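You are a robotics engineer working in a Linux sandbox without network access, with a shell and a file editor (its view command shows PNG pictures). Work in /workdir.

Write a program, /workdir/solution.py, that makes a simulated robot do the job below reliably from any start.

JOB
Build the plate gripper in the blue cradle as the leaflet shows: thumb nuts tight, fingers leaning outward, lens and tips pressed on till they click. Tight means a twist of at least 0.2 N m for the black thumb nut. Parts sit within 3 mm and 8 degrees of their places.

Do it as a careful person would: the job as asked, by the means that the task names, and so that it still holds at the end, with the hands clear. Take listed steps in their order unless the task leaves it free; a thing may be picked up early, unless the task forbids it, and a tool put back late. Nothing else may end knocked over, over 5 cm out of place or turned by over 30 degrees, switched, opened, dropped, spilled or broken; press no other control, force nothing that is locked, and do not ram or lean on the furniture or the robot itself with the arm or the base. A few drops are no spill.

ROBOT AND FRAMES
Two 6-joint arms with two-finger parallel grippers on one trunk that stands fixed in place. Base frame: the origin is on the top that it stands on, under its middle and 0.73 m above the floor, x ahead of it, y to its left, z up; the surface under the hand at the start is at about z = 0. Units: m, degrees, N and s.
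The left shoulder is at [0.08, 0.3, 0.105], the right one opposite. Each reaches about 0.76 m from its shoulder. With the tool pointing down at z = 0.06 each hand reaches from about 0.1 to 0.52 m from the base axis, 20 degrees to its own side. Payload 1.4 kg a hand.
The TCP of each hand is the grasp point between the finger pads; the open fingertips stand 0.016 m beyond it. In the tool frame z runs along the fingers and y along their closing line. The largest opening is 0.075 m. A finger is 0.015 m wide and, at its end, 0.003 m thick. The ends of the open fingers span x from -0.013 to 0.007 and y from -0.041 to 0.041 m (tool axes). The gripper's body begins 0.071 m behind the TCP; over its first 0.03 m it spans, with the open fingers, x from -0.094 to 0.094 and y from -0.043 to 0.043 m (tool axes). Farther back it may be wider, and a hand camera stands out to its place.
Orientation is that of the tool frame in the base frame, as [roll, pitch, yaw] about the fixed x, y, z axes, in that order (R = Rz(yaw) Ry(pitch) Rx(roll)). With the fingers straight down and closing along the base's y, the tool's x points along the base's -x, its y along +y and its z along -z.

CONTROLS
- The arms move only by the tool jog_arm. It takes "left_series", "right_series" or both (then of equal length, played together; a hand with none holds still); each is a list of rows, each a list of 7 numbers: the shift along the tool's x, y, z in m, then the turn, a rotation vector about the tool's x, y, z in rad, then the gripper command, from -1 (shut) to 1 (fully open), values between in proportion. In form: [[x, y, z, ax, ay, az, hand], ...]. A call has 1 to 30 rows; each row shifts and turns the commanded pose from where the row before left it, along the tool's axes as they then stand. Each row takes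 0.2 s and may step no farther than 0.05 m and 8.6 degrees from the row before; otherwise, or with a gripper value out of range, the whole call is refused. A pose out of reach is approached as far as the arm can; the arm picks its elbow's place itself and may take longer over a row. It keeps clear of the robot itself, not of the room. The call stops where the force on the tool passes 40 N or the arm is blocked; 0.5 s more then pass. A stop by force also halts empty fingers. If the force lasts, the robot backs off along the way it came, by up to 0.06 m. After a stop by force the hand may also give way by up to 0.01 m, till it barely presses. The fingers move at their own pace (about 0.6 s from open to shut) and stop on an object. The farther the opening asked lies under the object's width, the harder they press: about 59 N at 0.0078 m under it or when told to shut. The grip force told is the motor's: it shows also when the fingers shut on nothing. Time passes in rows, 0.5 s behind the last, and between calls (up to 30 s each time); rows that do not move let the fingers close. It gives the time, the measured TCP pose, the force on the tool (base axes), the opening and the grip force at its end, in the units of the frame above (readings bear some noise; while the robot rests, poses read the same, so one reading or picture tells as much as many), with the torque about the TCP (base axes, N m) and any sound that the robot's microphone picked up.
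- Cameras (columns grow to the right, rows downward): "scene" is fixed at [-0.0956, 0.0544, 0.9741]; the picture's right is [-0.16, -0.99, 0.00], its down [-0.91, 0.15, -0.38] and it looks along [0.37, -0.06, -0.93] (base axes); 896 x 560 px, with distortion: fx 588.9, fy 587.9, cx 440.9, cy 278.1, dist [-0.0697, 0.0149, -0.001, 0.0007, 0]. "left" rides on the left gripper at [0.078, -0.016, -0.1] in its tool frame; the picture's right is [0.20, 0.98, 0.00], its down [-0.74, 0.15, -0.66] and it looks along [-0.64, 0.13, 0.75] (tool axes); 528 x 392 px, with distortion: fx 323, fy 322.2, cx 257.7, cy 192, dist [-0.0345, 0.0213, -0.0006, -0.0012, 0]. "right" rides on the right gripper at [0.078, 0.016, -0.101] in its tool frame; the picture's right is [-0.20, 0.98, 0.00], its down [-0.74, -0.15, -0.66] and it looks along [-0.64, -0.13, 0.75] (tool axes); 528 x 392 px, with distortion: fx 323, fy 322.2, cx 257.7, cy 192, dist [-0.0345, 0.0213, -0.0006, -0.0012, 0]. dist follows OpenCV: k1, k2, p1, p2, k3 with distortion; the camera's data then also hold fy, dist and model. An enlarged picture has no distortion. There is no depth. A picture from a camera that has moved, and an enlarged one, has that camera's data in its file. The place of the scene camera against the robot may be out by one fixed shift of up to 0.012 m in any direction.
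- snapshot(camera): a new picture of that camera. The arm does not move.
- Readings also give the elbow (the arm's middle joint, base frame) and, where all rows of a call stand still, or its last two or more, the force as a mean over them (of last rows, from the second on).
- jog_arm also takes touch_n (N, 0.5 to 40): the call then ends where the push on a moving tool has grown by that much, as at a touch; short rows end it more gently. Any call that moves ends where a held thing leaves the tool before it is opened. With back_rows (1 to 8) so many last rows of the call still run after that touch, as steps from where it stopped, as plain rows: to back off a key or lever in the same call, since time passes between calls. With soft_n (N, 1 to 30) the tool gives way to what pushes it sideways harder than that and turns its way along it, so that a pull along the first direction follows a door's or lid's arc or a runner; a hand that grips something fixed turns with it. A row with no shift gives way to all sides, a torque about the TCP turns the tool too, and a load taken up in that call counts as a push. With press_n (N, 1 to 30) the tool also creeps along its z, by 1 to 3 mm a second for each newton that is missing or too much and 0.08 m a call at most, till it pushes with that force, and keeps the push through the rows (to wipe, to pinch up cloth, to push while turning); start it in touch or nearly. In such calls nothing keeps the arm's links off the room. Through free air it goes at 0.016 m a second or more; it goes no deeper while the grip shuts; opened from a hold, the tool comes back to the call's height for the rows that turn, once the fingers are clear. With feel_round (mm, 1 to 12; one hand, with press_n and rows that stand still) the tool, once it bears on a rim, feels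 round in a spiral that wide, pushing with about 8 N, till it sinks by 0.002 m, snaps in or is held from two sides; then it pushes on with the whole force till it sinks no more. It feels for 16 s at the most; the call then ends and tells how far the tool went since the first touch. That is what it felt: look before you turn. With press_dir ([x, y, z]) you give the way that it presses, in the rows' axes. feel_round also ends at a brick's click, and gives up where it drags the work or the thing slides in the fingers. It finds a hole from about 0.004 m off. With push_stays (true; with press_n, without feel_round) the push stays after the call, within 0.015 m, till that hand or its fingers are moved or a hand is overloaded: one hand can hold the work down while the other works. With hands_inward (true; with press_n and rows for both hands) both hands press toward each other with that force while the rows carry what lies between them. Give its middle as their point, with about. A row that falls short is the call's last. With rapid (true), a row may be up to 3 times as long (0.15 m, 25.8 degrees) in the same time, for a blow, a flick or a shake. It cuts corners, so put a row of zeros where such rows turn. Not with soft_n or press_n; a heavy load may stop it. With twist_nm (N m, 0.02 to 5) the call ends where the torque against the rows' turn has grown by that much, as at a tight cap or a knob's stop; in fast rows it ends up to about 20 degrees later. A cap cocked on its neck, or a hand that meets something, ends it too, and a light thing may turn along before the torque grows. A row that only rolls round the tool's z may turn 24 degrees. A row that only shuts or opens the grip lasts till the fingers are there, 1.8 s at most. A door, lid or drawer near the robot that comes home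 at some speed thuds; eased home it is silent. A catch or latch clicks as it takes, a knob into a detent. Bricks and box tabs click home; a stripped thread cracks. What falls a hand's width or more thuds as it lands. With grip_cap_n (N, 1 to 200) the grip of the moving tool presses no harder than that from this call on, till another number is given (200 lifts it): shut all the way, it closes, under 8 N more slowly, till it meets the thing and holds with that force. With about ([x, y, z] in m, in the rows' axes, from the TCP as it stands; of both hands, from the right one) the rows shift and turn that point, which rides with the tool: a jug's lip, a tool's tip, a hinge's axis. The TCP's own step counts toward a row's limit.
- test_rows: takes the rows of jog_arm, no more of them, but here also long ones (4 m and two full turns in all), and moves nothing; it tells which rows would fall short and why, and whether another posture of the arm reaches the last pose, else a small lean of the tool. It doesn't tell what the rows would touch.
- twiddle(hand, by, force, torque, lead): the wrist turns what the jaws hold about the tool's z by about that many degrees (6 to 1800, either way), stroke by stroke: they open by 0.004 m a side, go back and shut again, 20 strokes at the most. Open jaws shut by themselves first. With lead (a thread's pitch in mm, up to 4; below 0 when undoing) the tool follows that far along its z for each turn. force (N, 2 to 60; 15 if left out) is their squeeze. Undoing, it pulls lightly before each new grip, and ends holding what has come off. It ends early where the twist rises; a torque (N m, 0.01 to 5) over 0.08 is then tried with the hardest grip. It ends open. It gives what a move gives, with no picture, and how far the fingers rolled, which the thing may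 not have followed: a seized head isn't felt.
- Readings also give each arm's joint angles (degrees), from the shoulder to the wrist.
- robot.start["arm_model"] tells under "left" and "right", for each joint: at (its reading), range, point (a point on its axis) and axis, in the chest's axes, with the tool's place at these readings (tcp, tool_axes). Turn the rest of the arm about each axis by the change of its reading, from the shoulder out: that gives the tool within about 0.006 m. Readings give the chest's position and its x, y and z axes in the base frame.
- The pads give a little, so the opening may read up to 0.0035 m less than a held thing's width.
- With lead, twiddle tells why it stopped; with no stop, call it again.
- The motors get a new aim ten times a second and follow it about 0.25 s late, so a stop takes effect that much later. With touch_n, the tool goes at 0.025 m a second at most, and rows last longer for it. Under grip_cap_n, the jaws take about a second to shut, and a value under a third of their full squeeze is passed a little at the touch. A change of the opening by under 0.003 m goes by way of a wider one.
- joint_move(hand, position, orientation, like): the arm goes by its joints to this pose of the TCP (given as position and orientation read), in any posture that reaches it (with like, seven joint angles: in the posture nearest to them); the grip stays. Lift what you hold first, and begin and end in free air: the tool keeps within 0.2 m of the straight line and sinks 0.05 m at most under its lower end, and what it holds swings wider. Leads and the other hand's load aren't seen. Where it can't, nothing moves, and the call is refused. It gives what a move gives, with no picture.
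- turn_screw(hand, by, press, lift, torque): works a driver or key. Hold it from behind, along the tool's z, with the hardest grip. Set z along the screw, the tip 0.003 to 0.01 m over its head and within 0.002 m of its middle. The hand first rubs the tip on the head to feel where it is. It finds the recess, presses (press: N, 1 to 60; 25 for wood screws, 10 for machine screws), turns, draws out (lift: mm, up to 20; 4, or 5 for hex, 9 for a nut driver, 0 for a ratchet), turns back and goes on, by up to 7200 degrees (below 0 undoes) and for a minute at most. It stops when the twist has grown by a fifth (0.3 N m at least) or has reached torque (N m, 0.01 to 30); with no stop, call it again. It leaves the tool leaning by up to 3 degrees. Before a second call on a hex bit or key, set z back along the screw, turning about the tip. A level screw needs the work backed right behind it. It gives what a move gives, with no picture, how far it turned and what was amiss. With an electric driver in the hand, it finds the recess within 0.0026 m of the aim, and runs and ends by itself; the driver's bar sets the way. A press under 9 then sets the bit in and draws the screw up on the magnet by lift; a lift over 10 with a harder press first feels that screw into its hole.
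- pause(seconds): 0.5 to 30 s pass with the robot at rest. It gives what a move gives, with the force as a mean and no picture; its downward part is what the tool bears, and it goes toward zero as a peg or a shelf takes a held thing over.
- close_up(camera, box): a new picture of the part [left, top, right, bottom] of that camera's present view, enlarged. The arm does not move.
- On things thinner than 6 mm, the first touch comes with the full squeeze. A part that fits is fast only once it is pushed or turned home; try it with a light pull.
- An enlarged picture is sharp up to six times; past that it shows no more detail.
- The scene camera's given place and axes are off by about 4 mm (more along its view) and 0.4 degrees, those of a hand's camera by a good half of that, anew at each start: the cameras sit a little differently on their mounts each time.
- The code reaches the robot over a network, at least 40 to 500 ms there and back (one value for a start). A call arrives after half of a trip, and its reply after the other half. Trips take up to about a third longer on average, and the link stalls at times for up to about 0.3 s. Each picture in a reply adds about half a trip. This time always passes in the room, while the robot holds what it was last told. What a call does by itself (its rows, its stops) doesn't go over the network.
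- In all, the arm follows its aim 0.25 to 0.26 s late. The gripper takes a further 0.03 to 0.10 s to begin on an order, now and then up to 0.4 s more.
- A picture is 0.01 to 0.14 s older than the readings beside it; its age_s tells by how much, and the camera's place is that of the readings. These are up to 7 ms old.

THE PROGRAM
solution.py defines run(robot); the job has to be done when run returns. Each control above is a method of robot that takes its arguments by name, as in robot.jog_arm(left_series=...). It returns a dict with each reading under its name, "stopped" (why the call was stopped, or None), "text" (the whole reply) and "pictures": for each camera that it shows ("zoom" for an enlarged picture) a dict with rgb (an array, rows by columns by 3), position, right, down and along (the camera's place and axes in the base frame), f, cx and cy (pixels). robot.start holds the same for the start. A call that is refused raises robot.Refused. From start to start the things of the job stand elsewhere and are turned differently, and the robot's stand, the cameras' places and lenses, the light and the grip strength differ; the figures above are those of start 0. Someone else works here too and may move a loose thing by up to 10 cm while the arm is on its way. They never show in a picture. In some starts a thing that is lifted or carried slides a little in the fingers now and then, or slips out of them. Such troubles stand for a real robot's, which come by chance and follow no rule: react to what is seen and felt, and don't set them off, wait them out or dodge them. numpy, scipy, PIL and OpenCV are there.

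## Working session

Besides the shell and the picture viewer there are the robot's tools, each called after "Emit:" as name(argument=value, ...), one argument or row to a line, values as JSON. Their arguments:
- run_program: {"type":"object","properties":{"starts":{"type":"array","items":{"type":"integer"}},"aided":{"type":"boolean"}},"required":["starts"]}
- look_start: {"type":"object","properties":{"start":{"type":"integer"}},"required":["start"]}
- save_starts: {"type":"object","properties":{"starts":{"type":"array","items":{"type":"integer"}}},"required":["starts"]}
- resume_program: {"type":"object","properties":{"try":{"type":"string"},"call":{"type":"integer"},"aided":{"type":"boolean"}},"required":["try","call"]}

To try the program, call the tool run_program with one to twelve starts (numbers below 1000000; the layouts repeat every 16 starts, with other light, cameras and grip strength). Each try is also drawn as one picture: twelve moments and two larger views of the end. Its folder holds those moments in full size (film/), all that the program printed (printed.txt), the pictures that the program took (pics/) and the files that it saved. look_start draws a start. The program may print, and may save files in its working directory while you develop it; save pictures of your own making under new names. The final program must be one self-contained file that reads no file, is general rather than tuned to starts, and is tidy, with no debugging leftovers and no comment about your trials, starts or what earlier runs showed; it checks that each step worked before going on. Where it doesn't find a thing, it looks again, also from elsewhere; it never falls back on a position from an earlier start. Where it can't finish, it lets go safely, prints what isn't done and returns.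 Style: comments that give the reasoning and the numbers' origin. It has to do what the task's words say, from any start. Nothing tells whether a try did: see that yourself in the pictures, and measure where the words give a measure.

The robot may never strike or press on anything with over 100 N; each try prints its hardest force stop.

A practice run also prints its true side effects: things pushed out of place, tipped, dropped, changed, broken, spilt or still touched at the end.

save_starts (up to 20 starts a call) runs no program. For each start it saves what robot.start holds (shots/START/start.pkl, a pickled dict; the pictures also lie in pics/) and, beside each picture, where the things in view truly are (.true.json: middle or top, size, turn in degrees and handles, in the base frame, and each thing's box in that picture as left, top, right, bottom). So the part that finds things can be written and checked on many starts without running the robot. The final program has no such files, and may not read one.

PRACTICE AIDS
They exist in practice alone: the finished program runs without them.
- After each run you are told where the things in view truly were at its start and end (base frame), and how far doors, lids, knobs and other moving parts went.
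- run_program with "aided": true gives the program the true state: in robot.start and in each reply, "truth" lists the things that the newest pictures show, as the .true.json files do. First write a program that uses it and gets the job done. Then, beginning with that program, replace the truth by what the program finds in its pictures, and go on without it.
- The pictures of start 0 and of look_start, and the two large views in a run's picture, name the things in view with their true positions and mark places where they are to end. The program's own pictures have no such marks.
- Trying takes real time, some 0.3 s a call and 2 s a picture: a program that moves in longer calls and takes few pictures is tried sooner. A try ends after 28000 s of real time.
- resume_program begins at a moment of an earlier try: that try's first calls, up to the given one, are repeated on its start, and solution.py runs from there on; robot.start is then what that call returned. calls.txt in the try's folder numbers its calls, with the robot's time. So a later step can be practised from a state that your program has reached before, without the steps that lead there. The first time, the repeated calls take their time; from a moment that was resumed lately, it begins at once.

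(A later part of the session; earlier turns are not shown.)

```bash
cd /workdir; ls; ls dev src; wc -l src/*.py; cat dev/top.py; cat dev/far.py; cat dev/stub.sh
```

```text
dev
final.py
pics
runs
shots
solution.py
src
start0
dev:
__pycache__
build.py
cal0.pkl
cal0.py
cal1.py
cradles.pkl
d0.py
d1.py
d2.py
d3.py
d4.py
d5.py
dbg.py
e1.py
e2.py
e3.py
e4.py
ev.py
far.py
fit_cover.pkl
fit_cradle.pkl
fit_disc.pkl
fit_finger.pkl
fit_housing.pkl
fit_lens.pkl
fit_motor.pkl
fit_nut.pkl
fit_slider.pkl
fit_tip.pkl
fitdims.py
fr.py
g0.py
g1.py
g2.py
g3.py
hook.py
j0.py
jaw.pkl
k0.py
lay.py
ld.py
lf.py
lg.sh
lint.py
m0.py
mont.py
mv.py
ov.py
p0.py
p1.py
plot.py
q13.py
q13b.py
q13c.py
q13d.py
q13e.py
q13f.py
q13g.py
q13h.py
q20.py
q21.py
q30.py
q31.py
q32.py
q4.py
q4b.py
q4c.py
q5.py
q6.py
q7.py
s0.py
s1.py
s2.py
shapes0.py
src_029
src_037
src_040
src_041
stub.sh
sub.py
sv.pkl
sv.py
t0.py
t1.py
t2.py
t3.py
t4.py
t5.py
tm.py
top.py
trims.npy
v0.py
x1.py

src:
__pycache__
a_kin.py
b_shape.py
c_vision.py
d_parts.py
e_arm.py
f_table.py
g_kinds.py
h_room.py
head.txt
i_survey.py
j_plan.py
k_hand.py
l_build.py
   161 src/a_kin.py
   111 src/b_shape.py
   195 src/c_vision.py
    53 src/d_parts.py
   310 src/e_arm.py
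    80 src/f_table.py
   135 src/g_kinds.py
   258 src/h_room.py
   225 src/i_survey.py
   201 src/j_plan.py
   348 src/k_hand.py
   390 src/l_build.py
  2467 total
import sys; sys.path[:0]=['/workdir/src','/workdir/dev']
from l_build import *
import hook,time,traceback
def topple(job,part,az):
    plan,direct=job.plan(part,job.cradle@flat(0,0,0,.1))
    plan=min((Plan(c+g.cost,a,part,g,o,part.T,o) for a in job.arms for c,g,o in job.takings(a,part,part.resting,part.kind.grasps)),key=lambda p:p.cost)
    if not job.approach(plan): return False
    job.take(plan); load=job.load; arm=load.arm
    spots=list(job.spots(part,0))
    for lean in (48,44,40,36):
        lie=spin(1,lean*DEG)@spin(2,-az*DEG)
        cost,target=job.berth(arm,part,load.H,plan.opening+.02,spots,lie)
        if cost<np.inf and target[2,2]<np.cos((lean-4)*DEG): break
    log('topple',cost,target[:3,2:].T)
    job.go(arm,shifted(target,.03*EZ)@inv(load.H)); arm.follow(arm.line(shifted(target,.012*EZ)@inv(load.H),3*MM))
    job.let_go(min(plan.opening+.02,.075)); job.lose(part); return True
def run(robot):
    r=hook.Proxy(robot)
    job=Builder(r); job.survey(); job.take_stock(); hook.save(job,'survey')
    rng=np.random.default_rng(int(abs(job.cradle[0,3])*1e7)%1000)
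    near=lambda p:min(np.linalg.norm(p.T[:3,3]-a.base) for a in job.arms)
    for name in ('finger','tip',rng.choice(['nut','lens','finger'])):
        kind=KINDS[name]
        try:
            for _ in range(3):
                job.hunt(4); part=min((p for p in job.parts if p.kind is kind and not p.side),key=lambda p:abs(near(p)-.3))
                az=rng.choice([0,0,90,180,270])
                if topple(job,part,az): break
            print(name,az,end=': ')
            for i in range(6):
                try:
                    job.hunt(6); hook.save(job,'found')
                    if job.lacking(): print('lost',end=' '); break
                    lying=[p for p in job.parts if p.side and p.kind is kind]
                    if not lying: print('up',end=' '); break
                    part=lying[0]; t=time.process_time()
                    plan,direct=job.plan(part,None)
                    log('plan',name,plan.arm.hand,plan.grasp.family,kind.sides.index(part.side),plan.cost,near(part),plan.target[2,2],time.process_time()-t); print('s%d t%d z%.2f'%(kind.sides.index(part.side),plan.grasp.family[4],plan.target[2,2]),end=' ')
                    if job.approach(plan):
                        job.shift(plan); job.look_at(part.T[:3,3])
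                except Trouble as t:
                    print('T',t,end=' '); log('TROUBLE',t); hook.save(job,'trouble')
                    if 'neither' in str(t): break
                    job.failures+=[job.trying]*bool(job.trying); job.recover()
            print()
        except Exception: print(traceback.format_exc()[-200:]); log(traceback.format_exc()); break
    job.withdraw()
import sys; sys.path[:0]=['/workdir/src','/workdir/dev']
from l_build import *
import hook,time,traceback
def run(robot):
    r=hook.Proxy(robot)
    job=Builder(r); job.survey(); job.take_stock(); hook.save(job,'survey')
    far=lambda p:min(np.linalg.norm(p.T[:3,3]-a.base) for a in job.arms)
    for i in range(8):
        try:
            job.hunt(3)
            part=max(job.parts,key=far)
            if far(part)<.65 or i>5: break
            seat=job.cradle@flat(.04,0,0,.13)
            plan,direct=job.plan(part,seat)
            log('plan',part.kind.name,plan.arm.hand,plan.grasp.family,direct,plan.cost,far(part),plan.opening/MM); print(part.kind.name,plan.grasp.family,round(far(part),3))
            if direct: break
            hook.save(job,'planned')
            if job.approach(plan): job.shift(plan)
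        except Trouble as t:
            print('T',t); log('TROUBLE',t); hook.save(job,'trouble')
            if 'neither' in str(t): break
            job.failures+=[job.trying]*bool(job.trying); job.recover()
    job.withdraw()
#!/bin/bash
# stub.sh RESUME_PKL|None "stop kinds"
R=$1; [ "$R" != None ] && R="'$(ls /workdir/runs/$1)'"
cat > /workdir/solution.py <<F
import sys; sys.path[:0]=['/workdir/src','/workdir/dev']
from l_build import *
import hook,time,traceback
RESUME=$R
hook.STOP='$2'.split()
def run(robot):
    r=hook.Proxy(robot); t0=time.time(); c0=time.process_time()
    try:
        if RESUME: job=hook.load(RESUME)
        else:
            job=Builder(r); job.survey(); hook.save(job,'survey')
        job.build(); job.withdraw(); print('undone',[k.name for k in job.undone()])
    except (Exception,SystemExit): log(traceback.format_exc()); print(traceback.format_exc()[-150:])
    import resource; print("MB",resource.getrusage(0).ru_maxrss>>10,"calls",r.n,'sim',r.t,'real',round(time.time()-t0),'cpu',round(time.process_time()-c0))
F
cd /workdir; python -c "import solution"; grep RESUME= solution.py
```

```bash
cd /workdir; cat src/g_kinds.py src/h_room.py
```

```text
from f_table import *  # build: skip


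# ----------------------------------------------------------------------------
# What the leaflet says about each kind of part, and how to hold it
# ----------------------------------------------------------------------------

DOWN = np.diag([-1.0, 1.0, -1.0])
TIP_Z = 14.5 * MM  # the fingertips meet the table with the TCP this high
ALONG, ACROSS, ANY, FINE = (0, 180), (90, 270), range(0, 360, 15), range(0, 360, 6)
TILTS = (-12, 0, 8, 16, 24, 32, 40, 48)
# Close by the arm's base the tool leans outward, to keep the camera off the shoulder. Far out a part is taken
# by its top, with the tool nearly level; at the very end of the reach also rolled, to keep the camera off the table.
OUTWARD, STEEP, BANKS = (-20, -26, -32), (48, 52, 56, 60, 64), (-40, -30, -20, -10, 10, 20, 30, 40)
TOPS = {"motor": (0, 26, 28, ALONG), "housing": (0, 16, 52, ALONG), "disc": (0, 9, 28, ACROSS), "slider": (9, 24, 12, ALONG),
        "cover": (0, 13, 22, FINE), "nut": (0, 9, 25, FINE), "lens": (0, 5.5, 22, FINE), "finger": (14, 54.5, 7.9, FINE),
        "tip": (0, 10.5, 17, FINE)}
# How the parts that can topple then lie: toward which of their sides they have fallen and by how many degrees, till
# their outline met the table; and where they can be held (x, z, width).
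TOPPLED = {"motor": [(0, 90, 0, 24, 28), (90, 90, 0, 24, 44)], "nut": [(0, 90, 0, 11, 25)], "lens": [(0, 90, 0, 9, 22)],
           "finger": [(0, 79, 7.5, 33, 13.9), (90, 98, 14, 59, 7.9), (180, 115.5, 14, 59, 7.9), (270, 98, 14, 59, 7.9)],
           "tip": [(0, 90, 0, 11, 17)]}
ROCKS = {"motor": 20, "nut": 25, "lens": 30, "tip": 25}  # from such a lean it rocks upright: 0.6 of its tipping angle
WEIGHTS = {"motor": 1.6, "housing": 3.5, "cover": 1.4}  # N, by the wrist's reading; the rest weigh too little to matter

# The root of the area that a part covers in a picture, in mm at its distance: least and most.
PATCHES = {"motor": (25, 90), "housing": (35, 220), "disc": (12, 45), "slider": (14, 70), "cover": (35, 220),
           "nut": (12, 40), "lens": (9, 35), "finger": (12, 75), "tip": (8, 30)}


class Grasp:
    """A pose of the tool in a part's frame. Grasps of one family differ only by the part's symmetry."""

    def __init__(self, G, width, cost, family, fits):
        self.G, self.width, self.cost, self.family, self.fits = G, width, cost, family, fits


class Side:
    """A way for a toppled part to lie: its pose, and how it can then be taken."""

    def __init__(self, kind, azimuth, fall, x, z, width):
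        self.pose = kind.grounded(spin(1, fall * DEG) @ spin(2, -azimuth * DEG))
        hold = move(self.pose, np.array([x, 0, z]) * MM)
        grips = [(0, max(hold[2] / MM - 5.5, 1.5), width, ALONG, 0, False)]  # the pads' middle is 5.5 mm over their ends
        self.grasps = [Grasp(inv(self.pose) @ flat(*hold[:2], 0) @ g.G, g.width, g.cost, g.family, False)
                       for g in kind.grasps_of(grips, range(-36, 53, 4), (0,))]


class Kind:
    """grips: (x of the middle, height of the fingertips, width, headings, cost, fit for mounting), in mm.

    A heading is the direction from the hand's camera to the fingers; they close
    across it and may tilt about their closing line. seats: (x, z, yaw) in the
    frame of the part below. entry and clear: how far over its seat the part's
    close fit begins, and where it is clear of all that is below; rest: where
    a thread or a catch stops it.
    """

    def __init__(self, name, title, colour, period, grips, below, seats, entry, clear=0, rest=0):
        self.name, self.title, self.colour, self.shape = name, title, colour, SHAPES[name]
        self.period, self.below, self.entry, self.clear = period, below, entry * MM, max(entry, clear) * MM
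        self.seats = [flat(x * MM, 0, yaw * DEG, z * MM) for x, z, yaw in seats]
        self.blocks = blocks_of(CLOSER_BLOCKS.get(name, self.shape.lofts))
        self.rest, self.weight, self.patch = rest * MM, WEIGHTS.get(name, 0.0), PATCHES[name]
        self.height = self.shape.corners[:, 2].max()
        self.ends = np.outer(BOTH, EX) * self.shape.corners[:, 0].max() * (.8 if period else 0)
        self.swing = min(MM / max(self.ends[0, 0], 1e-9), 5 * DEG)  # the yaw that moves its ends by 1 mm
        self.grasps = self.grasps_of(grips, TILTS, (0,))
        top = [(*TOPS[name], 1, False)]
        self.stretches = self.grasps_of(grips, OUTWARD + STEEP[1:], (0,)) + self.grasps_of(top, STEEP, (0,))
        self.pinches = self.grasps_of(top, STEEP, BANKS)
        self.sides = [Side(self, *side) for side in TOPPLED.get(name, ())]

    def grasps_of(self, grips, tilts, banks):
        grasps = []
        for (x, z, width, headings, cost, fits), tilt, bank in itertools.product(grips, tilts, banks):
            s, c = np.sin(tilt * DEG), np.cos(tilt * DEG)
            pad = np.array([(5 * s - 1) * MM, 0, TIP_Z - 4 * MM])  # on the part's axis
            low = (TIP_Z - pad[2]) * c + max((6.7 * MM - pad[0]) * s, (-6 * MM - pad[0]) * s)  # down to the lowest corner
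            low += max((width / 2 + 11) * s * abs(np.sin(bank * DEG)) + 1 - z, 0) * MM  # rolled, one open jaw hangs lower
            for heading in headings:
                R = spin(2, heading * DEG) @ spin(1, -tilt * DEG) @ DOWN @ spin(2, bank * DEG)
                G = pose(R, np.array([x * MM, 0, z * MM + low]) - R @ pad)
                family = (x, z, width, bank, tilt, heading % self.period if self.period else 0)
                grasps.append(Grasp(G, width * MM, cost + ((tilt - 6) / 22) ** 2 + (bank / 15) ** 2, family, fits))
        return grasps

    def grounded(self, R):
        """The pose in which it touches the table when turned by R."""
        return pose(R, -(self.shape.corners @ R[2]).min() * EZ)

    def twin(self, T, like):
        """Of the poses that the part's symmetry makes alike, the one nearest to like."""
        turn = yaw_of(inv(T) @ like)
        period = self.period * DEG
        return T @ flat(0, 0, np.round(turn / period) * period if period else turn)


def blocks_of(lofts):
    """A box or an upright cylinder round each solid loft: middle, half sizes and corner radius."""
    blocks = []
    for sections, sign, _ in lofts:
        points = np.concatenate(sections) * MM
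        half = np.ptp(points, axis=0) / 2
        if sign > 0:
            blocks.append([*(points.min(0) + half), *half, half[0] if len(sections[0]) in (16, 32) else 0])
    return np.array(blocks)


CLOSER_BLOCKS = {  # for the hollow part and the slanting one
    "housing": [box(0, 180, 52, 0, 8)] + [box(0, 132, 8.2, 8, 17, y=21.9 * s) for s in BOTH]
    + [box(0, 132, 4.1, 17, 24.4, y=24 * s) for s in BOTH] + [box(78 * s, 24, 52, 8, 24.4) for s in BOTH]
    + [peg(78 * s, 5.6, 24.4, 40.2) for s in BOTH],
    "finger": [box(0, 24, 24, 0, 17), box(2, 20, 13.9, 17, 25), box(6, 20.6, 13.9, 25, 33), box(9.6, 20.8, 13.9, 33, 45),
               box(12.3, 15.4, 13.9, 45, 52.6), peg(14, 7.9, 52.6, 63.9)]}

KINDS = {kind.name: kind for kind in (  # in the leaflet's order
    Kind("motor", "drive motor", "plain", 180,
         [(0, 19, 28, ALONG, 0, True), (0, 19, 44, ACROSS, .2, True)], "cradle", [(0, 8, 0)], 14),
    Kind("housing", "housing", "plain", 180,
         [(x, 8, 52, ALONG, abs(x) / 20, x == 0) for x in (0, 30, -30)], "cradle", [(0, 42, 0)], 7.2, 16.2),
    Kind("disc", "crank disc", "gold", 180, [(0, 1.8, 32, ANY, 0, True)], "motor", [(0, 42, 0)], 8.2),
    Kind("slider", "jaw slider", "red", 360,
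         [(9, 9.5, 16, ALONG, 0, True), (9, 9.5, 14, ACROSS, .1, True)],
         "housing", [(23.5, 17, 0), (-23.5, 17, 180)], 7.4),
    Kind("cover", "cover", "plain", 180, [(0, 8.5, 22, ANY, 0, True)], "housing", [(0, 24.4, 0)], 15.8, 26.6),
    Kind("nut", "thumb nut", "black", 0, [(0, 5, 25, ANY, 0, True)], "housing", [(78, 30.4, 0), (-78, 30.4, 0)], 9.8, rest=6.6),
    Kind("lens", "lamp lens", "green", 0, [(0, 2.5, 22, ANY, 0, True)], "cover", [(0, 20, 0)], 7.2, rest=3.5),
    Kind("finger", "finger", "plain", 360,
         [(0, 5, 24, ALONG, 0, True), (7, 25, 13.9, ALONG, .8, True), (14, 54.5, 7.9, ANY, 2, False)],
         "slider", [(9, 22, 0)], 12),
    Kind("tip", "finger tip", "orange", 0, [(0, 2.5, 17, ANY, 0, True)], "finger", [(14, 52.6, 0)], 11.3, rest=4),
)}
CRADLE_BLOCKS = blocks_of(CRADLE.lofts[:7])
NEEDED = {"motor": 1, "housing": 1, "disc": 1, "slider": 2, "cover": 1, "nut": 2, "lens": 1, "finger": 2, "tip": 2}
from g_kinds import *  # build: skip


# ----------------------------------------------------------------------------
# What stands where, and ways for the arms between it all
# ----------------------------------------------------------------------------

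class Part:
    def __init__(self, kind, T, score=1.0):
        self.kind, self.T, self.score = kind, T, score
        self.seat = None  # once it is mounted
        self.slack = False  # of a nut that is on its stud but not yet tight

    @property
    def solid(self):
        return self.kind.shape, self.T

    @property
    def side(self):
        """How it lies, if it has toppled."""
        return next((side for side in self.kind.sides if side.pose[2, :3] @ self.T[2, :3] > .95), None)

    @property
    def landed(self):
        """Its pose when it has come to rest on the table."""
        lie = self.side.pose if self.side else np.eye(4)
        return level(self.T @ inv(lie)) @ lie

    @property
    def resting(self):
        """Its pose without the errors of measuring: level, and on the table unless it clearly lies on something."""
        height = (self.T - self.landed)[2, 3]
        return shifted(self.landed, height * (height > .006) * EZ)


class Seat:
    """A place for a part on the part below, or on the cradle."""

    def __init__(self, below, offset):
        self.below, self.offset = below, offset


# The jaw's foot is a long beam that the hand's camera does not see; the room it takes is read off side views.
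JAW_ROOM = [(-68, -97, 7, 3, 31), (-50, -97, 7, 3, 27), (-41, -64, 7, 2.4, 20)] + JAW[2:]


@functools.lru_cache(64)
def hand_points(width):
    """Points on both faces of the jaws, as x, y, z and radius in the tool frame."""
    z, x0, x1, y0, y1 = np.array(JAW_ROOM).T
    points = []
    for level in (TIP_Z / MM, 10, 5, 0, -6, -14, -23, -32, -41, -50, -60):
        low, high, inner, outer = (np.interp(level, z, v) for v in (x0, x1, y0, y1))
        for x in np.linspace(low, high, int((high - low) / (5 if level > -15 else 11)) + 2):
            points += [(x, s * (width / MM / 2 + y), level, 0) for s in BOTH for y in (inner, outer)]
    return np.array(points) * MM


# Balls round the gripper's body (tool frame, mm), and round the robot's camera pole (base frame, m).
BODY = np.array([(x, y, -86, 21) for x in (-78, -44, -8) for y in (-28, 0, 28)]
                + [(-44, 0, -120, 38), (-44, 0, -150, 38), (20, 0, -110, 12), (50, 0, -108, 12)]) * MM
POLE = np.array([(.02, 0, .02, .065), (.02, 0, .075, .05)]
                + [(.02 - .3 * t, 0, .075 + t, .04) for t in np.arange(.04, .5, .04)])
BASE_PLATE = np.array([.042, .105])  # half the size of the plate under each arm
TRUNK = np.r_[POLE, [[*base[:2], z, .05] for base in BASES.values() for z in (.02, .08, .14)]]


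def behind_trunk(eyes, spots, margin=0.0):
    """Which lines of sight pass through the pole or an arm's base."""
    ray, blocked = spots - eyes, False
    for ball in TRUNK:
        t = np.clip(((ball[:3] - eyes) * ray).sum(-1) / (ray * ray).sum(-1), 0, 1)
        blocked |= np.linalg.norm(eyes + t[..., None] * ray - ball[:3], axis=-1) < ball[3] + margin
    return blocked


def arm_balls(arm, Q):
    """Balls round the gripper's body, the camera and the links (the last seven) for each posture."""
    T, P, axes = chain(arm.base, Q)
    local = np.r_[BODY, [[.084, arm.mount[1, 3], -.108, .0165]]]
    links = [P[:, 4] - .035 * axes[:, 4], P[:, 3]] + [P[:, 3] + t * (P[:, 2] - P[:, 3]) for t in (.25, .5, .75, 1)]
    links += [P[:, 2] + t * (P[:, 1] - P[:, 2]) for t in (.25, .5, .75, 1)] + [P[:, 0] + .04 * EZ]
    radii = np.r_[local[:, 3], .048, .042, .04, .04, .045, .05, .045, .04, .04, .045, .045]
    return np.concatenate([move(T, local[:, :3]), np.stack(links, 1)], 1), radii, len(local)


def block_distance(points, block, T):
    p = np.abs(move(inv(T).astype(np.float32), points) - block[:3].astype(np.float32))
    x, y, z = p[..., 0] - (block[3] - block[6]), p[..., 1] - (block[4] - block[6]), p[..., 2] - block[5]
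    side = np.hypot(np.maximum(x, 0), np.maximum(y, 0)) + np.minimum(np.maximum(x, y), 0) - block[6]
    return np.hypot(np.maximum(side, 0), np.maximum(z, 0)) + np.minimum(np.maximum(side, z), 0)


PARKED = 35
DROOP = np.array([0, 2.5, 0, 0, 0, 0]) * DEG  # a moving shoulder trails some three times as far as a resting one


def stance(arm, azimuth, wrist=84):
    """The drawn-in posture for looking over the table; the azimuth counts outward. Both are in degrees."""
    return np.array([arm.side * azimuth, -15, 108, wrist, 0, 0]) * DEG + arm.errors[0]


class Room:
    def __init__(self, arms):
        self.arms, self.parts = arms, []
        self.cradle = self.leaflet = None
        self.outline = None  # the table's edges as rows (nx, ny, d); walls stand behind some of them
        self.floor = 0.0  # raised while the parts' places are not known

    def solids(self, skip=()):
        return [(CRADLE, self.cradle)] + [p.solid for p in self.parts if p not in skip]

    def blocks(self, skip=()):
        return [(CRADLE_BLOCKS, self.cradle)] + [(p.kind.blocks, p.T) for p in self.parts if p not in skip]

    def hidden(self, spot, eyes, skip=(), margin=0.0):
        """From which of the eyes a spot cannot be seen."""
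        solids = self.solids(skip) + [(SCREEN, self.leaflet @ BOARD_LEAN)]
        blocked = [shape.hides(move(inv(T), eyes), move(inv(T), spot)) for shape, T in solids]
        return np.any(blocked, 0) | behind_trunk(eyes, spot, margin)

    def mounted(self):
        return [p for p in self.parts if p.seat]

    def pose_of(self, seat):
        return (seat.below.T if seat.below else self.cradle) @ seat.offset

    def clearance(self, arm, Q, width, held=None, skip=(), also=(), floor=None, now=False):
        """The least distance, for each posture, of arm and held part from all else.

        held: (kind, pose in the tool); also: further (blocks, pose) pairs to keep clear of. The other
        arm is taken as it stands now, or else as parked.
        """
        Q = np.reshape(Q, (-1, 6))
        result, ok = np.full(len(Q), -1.0), ~np.isnan(Q).any(1)
        if not ok.any():
            return result
        balls, radii, n = arm_balls(arm, Q[ok])
        local = hand_points(round(width, 3))[:, :3]
        if held:
            local = np.r_[local, move(held[1], held[0].shape.P[::max(1, len(held[0].shape.P) // 200)])]
        fine = move(forward(arm.base, Q[ok]), local).astype(np.float32)
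        X = np.concatenate([fine, balls[:, :-5].astype(np.float32)], 1)
        r = np.r_[np.zeros(len(local)), radii[:-5]].astype(np.float32)
        least = (X[..., 2] - r).min(1) - (self.floor if floor is None else floor)
        low, high = (X - r[:, None]).min(1) - .03, (X + r[:, None]).max(1) + .03
        for blocks, T in self.blocks(skip) + list(also):
            for block, middle in zip(blocks, move(T, blocks[:, :3])):
                size = np.abs(T[:3, :3]) @ block[3:6]
                i = np.flatnonzero(((middle + size > low) & (middle - size < high)).all(1))
                if len(i):
                    least[i] = np.minimum(least[i], (block_distance(X[i], block, T) - r).min(1))
        # The leaflet, the walls and the robot itself are known less well, and get extra room.
        X, r = np.concatenate([fine[:, ::3], balls[:, :-5]], 1), np.r_[np.zeros(len(local[::3])), radii[:-5]]
        board = np.array([.1, 0, .11, .1, BOARD_WIDTH / 2, .2, 0])
        least = np.minimum(least, (block_distance(X, board, self.leaflet @ BOARD_LEAN) - r).min(1) - .006)
        inside = -(X[..., :2] @ self.outline[:, :2].T + self.outline[:, 2]).max(-1) - r
        home = .2 - np.linalg.norm(X[..., :2] - arm.base[:2], axis=-1) - r
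        least = np.minimum(least, np.maximum(inside, home).min(1))
        other = next(a for a in self.arms if a is not arm)
        q = other.q if now else stance(other, PARKED)
        centres, sizes, _ = arm_balls(other, q[None])
        fingers = move(forward(other.base, q), [-.03, 0, -.035])
        others = np.r_[POLE, np.c_[centres[0], sizes + .015], [[*fingers, .075]]]
        for ball in others:
            least = np.minimum(least, (np.linalg.norm(X - ball[:3], axis=-1) - r).min(1) - ball[3])
        # The robot keeps the hand off its own upper arm and base, and goes by its readings in that.
        # Its margin varies from none to 10 mm, so this room counts half.
        read = Q[ok] - arm.errors[0]
        balls = arm_balls(arm, read)[0]
        X = np.concatenate([move(forward(arm.base, read), local[::3]), balls[:, :n]], 1)
        for k in range(-5, 0):
            apart = np.linalg.norm(X - balls[:, k, None], axis=-1) - r[:X.shape[1]] - radii[k]
            least = np.minimum(least, apart.min(1) / 2 - .0005)
        result[ok] = least
        return result

    def reach(self, arm, T):
        """Joint angles for each pose, the tool leant away from the shoulder as little as it must be."""
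        T = np.reshape(T, (-1, 4, 4))
        d = T[:, :3, 3] - arm.base
        H = spin(2, np.arctan2(d[:, 1], d[:, 0]))[:, None]
        R = H @ spin(1, -np.arange(0, 50, 2) * DEG) @ np.swapaxes(H, -1, -2) @ T[:, None, :3, :3]
        Q = arm.solve(pose(R, T[:, None, :3, 3]), 2.5 * DEG)
        return Q[np.arange(len(Q)), np.isnan(Q).any(-1).argmin(1)]

    def rise(self, arm, q, height):
        """Postures from q straight up, drawing in a little where the arm is stretched."""
        T = forward(arm.base, q)
        steps = np.linspace(0, height, int(height / .012) + 2)[1:, None]
        for inward in (0, .4, .8):
            Q = self.reach(arm, shifted(T, steps * (EZ + inward * unit((arm.base - T[:3, 3]) * [1, 1, 0]))))
            if not np.isnan(Q).any():
                return [q] + list(Q) * bool(height)
        return None

    def route(self, arm, goal, width, held=None, skip=()):
        """A way to the goal: up, across by the joints, and down; as low as leaves 15 mm of room.

        If it can be done, there is also room for a shoulder that trails on the way, and an empty hand
        crosses over the tallest loose part, as that may have been moved.
        """
        tallest = max([p.kind.height for p in self.parts if not p.seat and not held], default=0)
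        start, best = arm.q, (-1, None)
        z0, z1 = forward(arm.base, np.array([start, goal]))[:, 2, 3]
        ends = self.clearance(arm, [start, goal], width, held, skip, now=True)
        ends_of_swing = [(q[0], q[5]) for q in (start, goal)]  # stops on the way, drawn in: (azimuth, roll)
        vias = [[], [np.mean(ends_of_swing, 0)], ends_of_swing]
        vias += [[(arm.side * azimuth * DEG, q[5]) for q in (start, goal)] for azimuth in (-30, 10)]
        for via, level in itertools.product(vias, (None, 0, .02, .045, .07, .1, .135, .17)):
            if level is None:
                up, down = [start], [goal]
            else:
                top = max(z0, z1, level + min(z0, z1)) + .2 * level
                up, down = self.rise(arm, start, top - z0), self.rise(arm, goal, top - z1)
            if up is None or down is None:
                continue
            stops = [up[-1]] + [np.r_[azimuth, np.array([-12, 92, 78, 0]) * DEG, roll] for azimuth, roll in via]
            across = [q for a, b in zip(stops, stops[1:] + down[-1:]) for q in between(arm, a, b, bool(held))]
            path = up[1:] + up[-1:] * (len(up) > 1) + across + down[::-1] * (len(down) > 1)
            # Near its ends the way need only be as free as they are; the need grows with the distance from them.
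            p = forward(arm.base, np.array([start] + path))[:, :3, 3]
            swung = np.abs(np.diff([start] + path, axis=0)).max(1) * .05
            gone = np.cumsum(np.maximum(np.linalg.norm(np.diff(p, axis=0)[:, :2], axis=1), swung))
            need = np.minimum(.015, np.minimum(min(ends[0], .003) - .001 + .3 * gone,
                                               min(ends[1], .003) - .001 + .3 * (gone[-1] - gone)))
            spare = (self.clearance(arm, path, width, held, skip, now=True) - need).min()
            if spare >= 0:
                midway = np.minimum(gone, gone[-1] - gone) > .04
                drooping = self.clearance(arm, np.array(path)[midway] + DROOP, width, held, skip, now=True) - .01
                spare = np.r_[0, drooping, p[1:, 2][midway] - TIP_Z - tallest - .005].min() / 100
            if spare >= 0:
                return path
            best = max(best, (spare, path), key=lambda b: b[0])
        if best[0] < -.009:
            raise NoWay("no free way for the %s arm" % arm.hand)
        return best[1]

    def viewpoints(self, arm, target, distances, width, held=None):
        """Free postures whose camera has the target in the open part of its picture, beyond the fingers."""
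        d = target - arm.base
        grid = np.array(list(itertools.product(range(-105, 106, 15), range(0, 46, 9), (-18, 0, 18), distances)))
        roll, lean, swing = grid[:, :3].T * DEG
        R = spin(2, np.arctan2(d[1], d[0])) @ spin(1, -lean) @ spin(0, swing) @ spin(2, roll) @ DOWN
        seen = arm.mount[:3, 3] + grid[:, 3:] * unit(np.array([-.38, .08 * arm.side, .92]))
        Q = arm.solve(pose(R, target - (R @ seen[..., None])[..., 0]), 5 * DEG)
        Q = Q[~np.isnan(Q).any(1)]
        return Q[self.clearance(arm, Q, width, held) > .02]


def between(arm, a, b, gently=False):
    """Postures from a to b by the joints, one a row, starting and ending slowly."""
    p = forward(arm.base, np.linspace(a, b, 9))[:, :3, 3]
    length = np.linalg.norm(np.diff(p, axis=0), axis=1).max() * 8
    turn = np.linalg.norm(rotvec(forward(arm.base, a)[:3, :3].T @ forward(arm.base, b)[:3, :3]))
    rows = max(length / (.024 if gently else .032), max(turn, np.abs(b - a).max()) / (6.3 * DEG))
    speed = np.minimum(np.minimum(np.arange(1, rows + 3), np.arange(1, rows + 3)[::-1]) / 2.5, 1)
    return list(a + np.cumsum(speed)[:, None] / speed.sum() * (b - a))
```

```bash
cd /workdir; cat src/j_plan.py
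```

```text
from i_survey import *  # build: skip


# ----------------------------------------------------------------------------
# Choosing a hand and a grasp that suit both where a part is and where it goes
# ----------------------------------------------------------------------------

HOVER = 8 * MM  # over the first touch, for the first look at a seat
LOOK_HEIGHT = .045  # from here the camera sees past the jaws to what they will take
TAKE_GAPS, LEAVE_GAPS = (7 * MM, 4.5 * MM, 2.5 * MM), (3.5 * MM, 2 * MM)  # between each open jaw and the part
NUT_OPENING = .042  # swinging back round a nut, the hand strays by up to 6 mm
DETOUR = 3.5  # the cost of putting a part down on the way; a good grasp costs under 1


def rise_over(kind, T, tools):
    """How far tools must rise for their fingertips to be 10 mm over a part."""
    return move(T, kind.shape.corners)[:, 2].max() + .01 - tools[..., 2, 3] - TIP_Z * tools[..., 2, 2]


def shakiness(q):
    """0 for a well bent elbow, 1 at 42 degrees: nearly straight, it and the shoulder set each other off."""
    return np.maximum(60 - q[..., 2] / DEG, 0) / 18


class Plan:
    """target is the part's pose at its destination; opening and release are the widths at both ends."""

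    def __init__(self, cost, arm, part, grasp, opening, target, release):
        self.cost, self.arm, self.part, self.grasp = cost, arm, part, grasp
        self.opening, self.target, self.release = opening, target, release

    @property
    def space(self):
        return (self.opening - self.grasp.width) / 2


class Planner(Surveyor):
    def __init__(self, robot):
        super().__init__(robot)
        self.failures = []  # (arm, pose of its tool) for each grasp that went wrong

    def ratings(self, arm, part, T, grasps, gaps, lift):
        """For each grasp of the part at the pose T: its cost (infinite if it cannot be done) and opening."""
        tools = T @ np.array([g.G for g in grasps])
        heights = np.r_[[0 * tools[:, 0, 0]], np.linspace(.004, lift + 0 * tools[:, 0, 0], 4)].T
        Q = arm.solve(shifted(tools[:, None], heights[..., None] * EZ), 4 * DEG)
        widths = np.array([g.width for g in grasps])
        costs, openings = np.full(len(grasps), np.inf), widths.copy()
        reachable = ~np.isnan(Q).any((1, 2))
        for width, space in itertools.product(set(widths), gaps):
            i = np.flatnonzero(reachable & (widths == width) & (costs > .3))
            opening = min(width + 2 * space, FULL_OPENING)
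            room = self.clearance(arm, Q[i, 1:], opening, skip=[part], floor=-1).reshape(-1, 4).min(1)
            own = self.clearance(arm, Q[i, 0], opening, skip=[part], also=[(part.kind.blocks, T)], floor=0)
            cost = (np.maximum(6 - room / MM, 0) / 3) ** 2 + (gaps[0] - space) / (4 * MM)
            better = (room > 1.2 * MM) & (own > .7 * MM) & (cost < costs[i])
            costs[i[better]], openings[i[better]] = cost[better], opening
        # A stretched arm is soft, and a joint near its end leaves no room for corrections.
        read = np.nan_to_num(Q) - arm.errors[0]
        spare = np.minimum(read - LIMITS[:, 0], LIMITS[:, 1] - read).min((1, 2)) / DEG
        radius = np.linalg.norm(tools[:, :2, 3] - arm.base[:2], axis=1)
        costs += (np.maximum(10 - spare, 0) / 8) ** 2 + (np.maximum(radius - .35, 0) / .2) ** 2 + shakiness(read[:, 0]) ** 2
        for failed in (U for a, U in self.failures if a is arm):  # like within about 20 mm or 25 degrees
            costs += 2.5 * np.exp(-np.sum(((tools - failed) * [1.6, 1.6, 1.6, 50]) ** 2, axis=(1, 2)))
        return costs + (read[:, 0, 4] / (70 * DEG)) ** 2 + (read[:, 0, 5] / (250 * DEG)) ** 2, openings

    def takings(self, arm, part, T, grasps):
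        """(cost, grasp, opening) for each grasp that takes the part from the pose T. The camera should see it."""
        tools = T @ np.array([g.G for g in grasps])
        costs, openings = self.ratings(arm, part, T, grasps, TAKE_GAPS, rise_over(part.kind, T, tools))
        for height in (0, LOOK_HEIGHT):
            eyes = (tools @ arm.mount)[:, :3, 3] + height * EZ
            costs += 3 * self.hidden(move(T, part.kind.shape.centre), eyes, [part])
        return [taking for taking in zip(costs, grasps, openings) if taking[0] < np.inf]

    def leavings(self, arm, part, T, grasps):
        """The best grasp of each family for leaving the part at T: family -> (cost, grasp, opening)."""
        gaps, lift = (LEAVE_GAPS, part.kind.clear + HOVER) if T[2, 3] else (TAKE_GAPS, 0)
        costs, openings = self.ratings(arm, part, T, grasps, gaps, max(lift, .02))
        return {grasps[i].family: (costs[i] + grasps[i].cost, grasps[i], openings[i])
                for i in np.argsort(-costs) if costs[i] < np.inf}

    def turning(self, nut):
        """The hand and the grasp for screwing a nut. Strokes of half a turn need thirteen headings in a row."""
        options = []
        for arm, tilt in itertools.product(self.arms, TILTS):
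            grasps = [g for g in nut.kind.grasps if g.family[4] == tilt]
            costs, _ = self.ratings(arm, nut, nut.resting, grasps, [(NUT_OPENING - grasps[0].width) / 2], .03)
            i = costs.argmin()
            free = np.roll(costs < np.inf, -i)
            run = np.argmin(np.r_[free, False]) + np.argmin(np.r_[free[::-1], False])
            if run > 2:
                options.append((costs[i] + grasps[i].cost + (max(13 - run, 0) / 4) ** 2, arm, grasps[i]))
        if not options:
            raise Trouble("neither hand can turn the thumb nut")
        return min(options, key=lambda option: option[0])[1:]

    def cheapest(self, part, T, takings, leavings):
        """The best plan that joins one arm's taking of the part to its leaving it at T."""
        best = Plan(np.inf, *[None] * 6)
        for arm in takings:
            for cost, grasp, opening in takings[arm]:
                more, last, release = leavings[arm].get(grasp.family, (np.inf, None, None))
                if .6 * cost + more < best.cost:
                    best = Plan(.6 * cost + more, arm, part, grasp, opening, T @ last.G @ inv(grasp.G), release)
        return best

    def plan(self, part, seat):
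        """The best way to the seat, or else to a free spot from which there is a good one: (plan, is direct)."""
        if part.side:
            return self.righting(part), False
        kind = part.kind
        at_seat = {arm: self.leavings(arm, part, seat, [g for g in kind.grasps if g.fits]) for arm in self.arms}
        for grasps in (kind.grasps, kind.grasps + kind.stretches):
            takings = {arm: ways for arm in self.arms if (ways := self.takings(arm, part, part.resting, grasps))}
            if any(cost < DETOUR for ways in takings.values() for cost, _, _ in ways):
                break
        families = {grasp.family for ways in takings.values() for _, grasp, _ in ways}
        grasps = [g for g in grasps if g.family in families]
        direct = self.cheapest(part, seat, takings, at_seat)
        best = (direct.cost, direct, True)
        enough = DETOUR + 1 + min([way[0] for ways in at_seat.values() for way in ways.values()], default=np.inf)
        tilt = min((family[4] for family in families), default=0) * DEG
        for i, T in enumerate(self.spots(part, tilt) if takings and direct.cost > enough else []):
            first = self.cheapest(part, T, takings, {arm: self.leavings(arm, part, T, grasps) for arm in takings})
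            if first.cost < np.inf:
                again = {arm: self.takings(arm, part, T, kind.grasps) for arm in self.arms}
                second = self.cheapest(part, seat, again, at_seat)
                best = min(best, (DETOUR + .3 * first.cost + second.cost, first, False), key=lambda b: b[0])
            if best[0] < enough + i / 4:  # the longer the search, the less choosy
                break
        if best[0] < np.inf:
            return best[1:]
        pinches = [Plan(cost, arm, part, grasp, opening, part.T, opening) for arm in self.arms
                   for cost, grasp, opening in self.takings(arm, part, part.resting, kind.pinches)]
        if not pinches:
            raise NoWay("neither hand can bring the %s to its place" % kind.title)
        return min(pinches, key=lambda plan: plan.cost), False

    def berth(self, arm, part, H, opening, spots, lie=np.eye(3)):
        """The best pose on the table for a part that is held at H in the tool: (cost, pose).

        Where the hand cannot turn it far enough, it leaves it leaning about the closing line. A
        lying part is best left with its top toward the arm: from there it is stood up most easily.
        """
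        places = (np.reshape(spots, (-1, 1, 4, 4)) @ flat(0, 0, np.arange(0, 360, 30) * DEG)).reshape(-1, 4, 4)
        best, limit = (np.inf, None), ROCKS.get(part.kind.name, 15)
        for lean in sorted(range(-limit, limit + 1, 5), key=abs):
            if (lean / limit) ** 2 > best[0] - .5:
                break
            targets = places @ part.kind.grounded(lie @ rot(lean * DEG * H[1, :3]))
            Q = arm.solve(shifted(targets, np.array([0, .03])[:, None, None] * EZ) @ inv(H), 6 * DEG)
            costs = (lean / limit) ** 2 + np.abs(Q[0] - arm.q).sum(1) / 20 + np.abs(Q[1, :, 4]) + shakiness(Q[0])
            costs += (1 - lie[2, 2]) * (1 + (unit(places[:, :3, 3] - arm.base) * targets[:, :3, 2]).sum(1))
            i = np.argsort(costs)[:60]
            room = np.minimum(self.clearance(arm, Q[0, i], opening, skip=[part]),
                              self.clearance(arm, Q[1, i], opening, (part.kind, H), [part]) - .02)
            costs = np.where(room > .5 * MM, costs[i] + np.maximum(1 - room / (3 * MM), 0), np.inf)
            best = min([best, *zip(costs, targets[i])], key=lambda b: b[0])
        return best

    def righting(self, part):
        """The best plan for standing a toppled part up, or else for laying it down more handily."""
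        ways = [(cost + grasp.cost / 4, arm, grasp, opening) for arm in self.arms
                for cost, grasp, opening in self.takings(arm, part, part.resting, part.side.grasps)]
        near, far = (list(self.spots(part, tilt))[::4] for tilt in (0, 50 * DEG))
        best = Plan(np.inf, *[None] * 6)
        for lie, spots in (np.eye(3), near + far), (part.side.pose[:3, :3], far):
            for cost, arm, grasp, opening in sorted(ways, key=lambda way: way[0]):
                if cost < best.cost - 1 and lie[2] @ grasp.G[:3, 2] < -.1:  # the tool must come from above
                    more, target = self.berth(arm, part, inv(grasp.G), opening, spots, lie)
                    if cost + 2 * more < best.cost:
                        best = Plan(cost + 2 * more, arm, part, grasp, opening, target, opening)
            if best.arm:
                return best
        raise NoWay("neither hand can take the toppled %s" % part.kind.title)

    def stranded(self, part):
        """Would the gripper, built up to this part, leave no fair way to take it? If so, returns a seat for it."""
        parts, self.parts = self.parts, []
        for kind in list(KINDS.values())[:list(KINDS).index(part.kind.name) + 1]:
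            belows = [self.cradle] if kind.below == "cradle" else [p.T for p in self.parts if p.kind.name == kind.below]
            self.parts += [Part(kind, T @ offset) for T in belows for offset in kind.seats]
        fair = any(cost < 1.5 * DETOUR for grasps in (kind.grasps, kind.stretches) for arm in self.arms
                   for cost, _, _ in self.takings(arm, part, part.resting, grasps))
        seat, self.parts = self.parts[-1].T, parts
        return None if fair else seat

    def spots(self, part, tilt):
        """Poses on bare table, with 25 mm round the part; first those that suit a tool with that tilt."""
        spots, radius = GRID[::8, ::8].reshape(-1, 3), max(.28, .5 * tilt)  # a level tool needs a stretched arm
        radii = np.sort([np.linalg.norm(spots - arm.base, axis=1) for arm in self.arms], 0)
        order = np.abs(radii[0] - radius) + .6 * np.maximum(radii[1] - radius - .14, 0)
        order += .15 * np.linalg.norm(spots - part.T[:3, 3], axis=1)
        order += 2 * np.maximum(.2 - np.linalg.norm(spots - POLE[0, :3], axis=1), 0)
        turns = itertools.cycle(np.arange(0, 360, 15)[np.arange(24) * 7 % 24] * DEG)
        poses = (flat(*spots[i, :2], next(turns)) for i in np.argsort(order)[:150] for _ in range(2))
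        free = (T for T in poses if self.on_table(move(T, 1.4 * part.kind.shape.corners)).all()
                and self.is_free(part.kind, T, [part], .025))
        return itertools.islice(free, 40)
```

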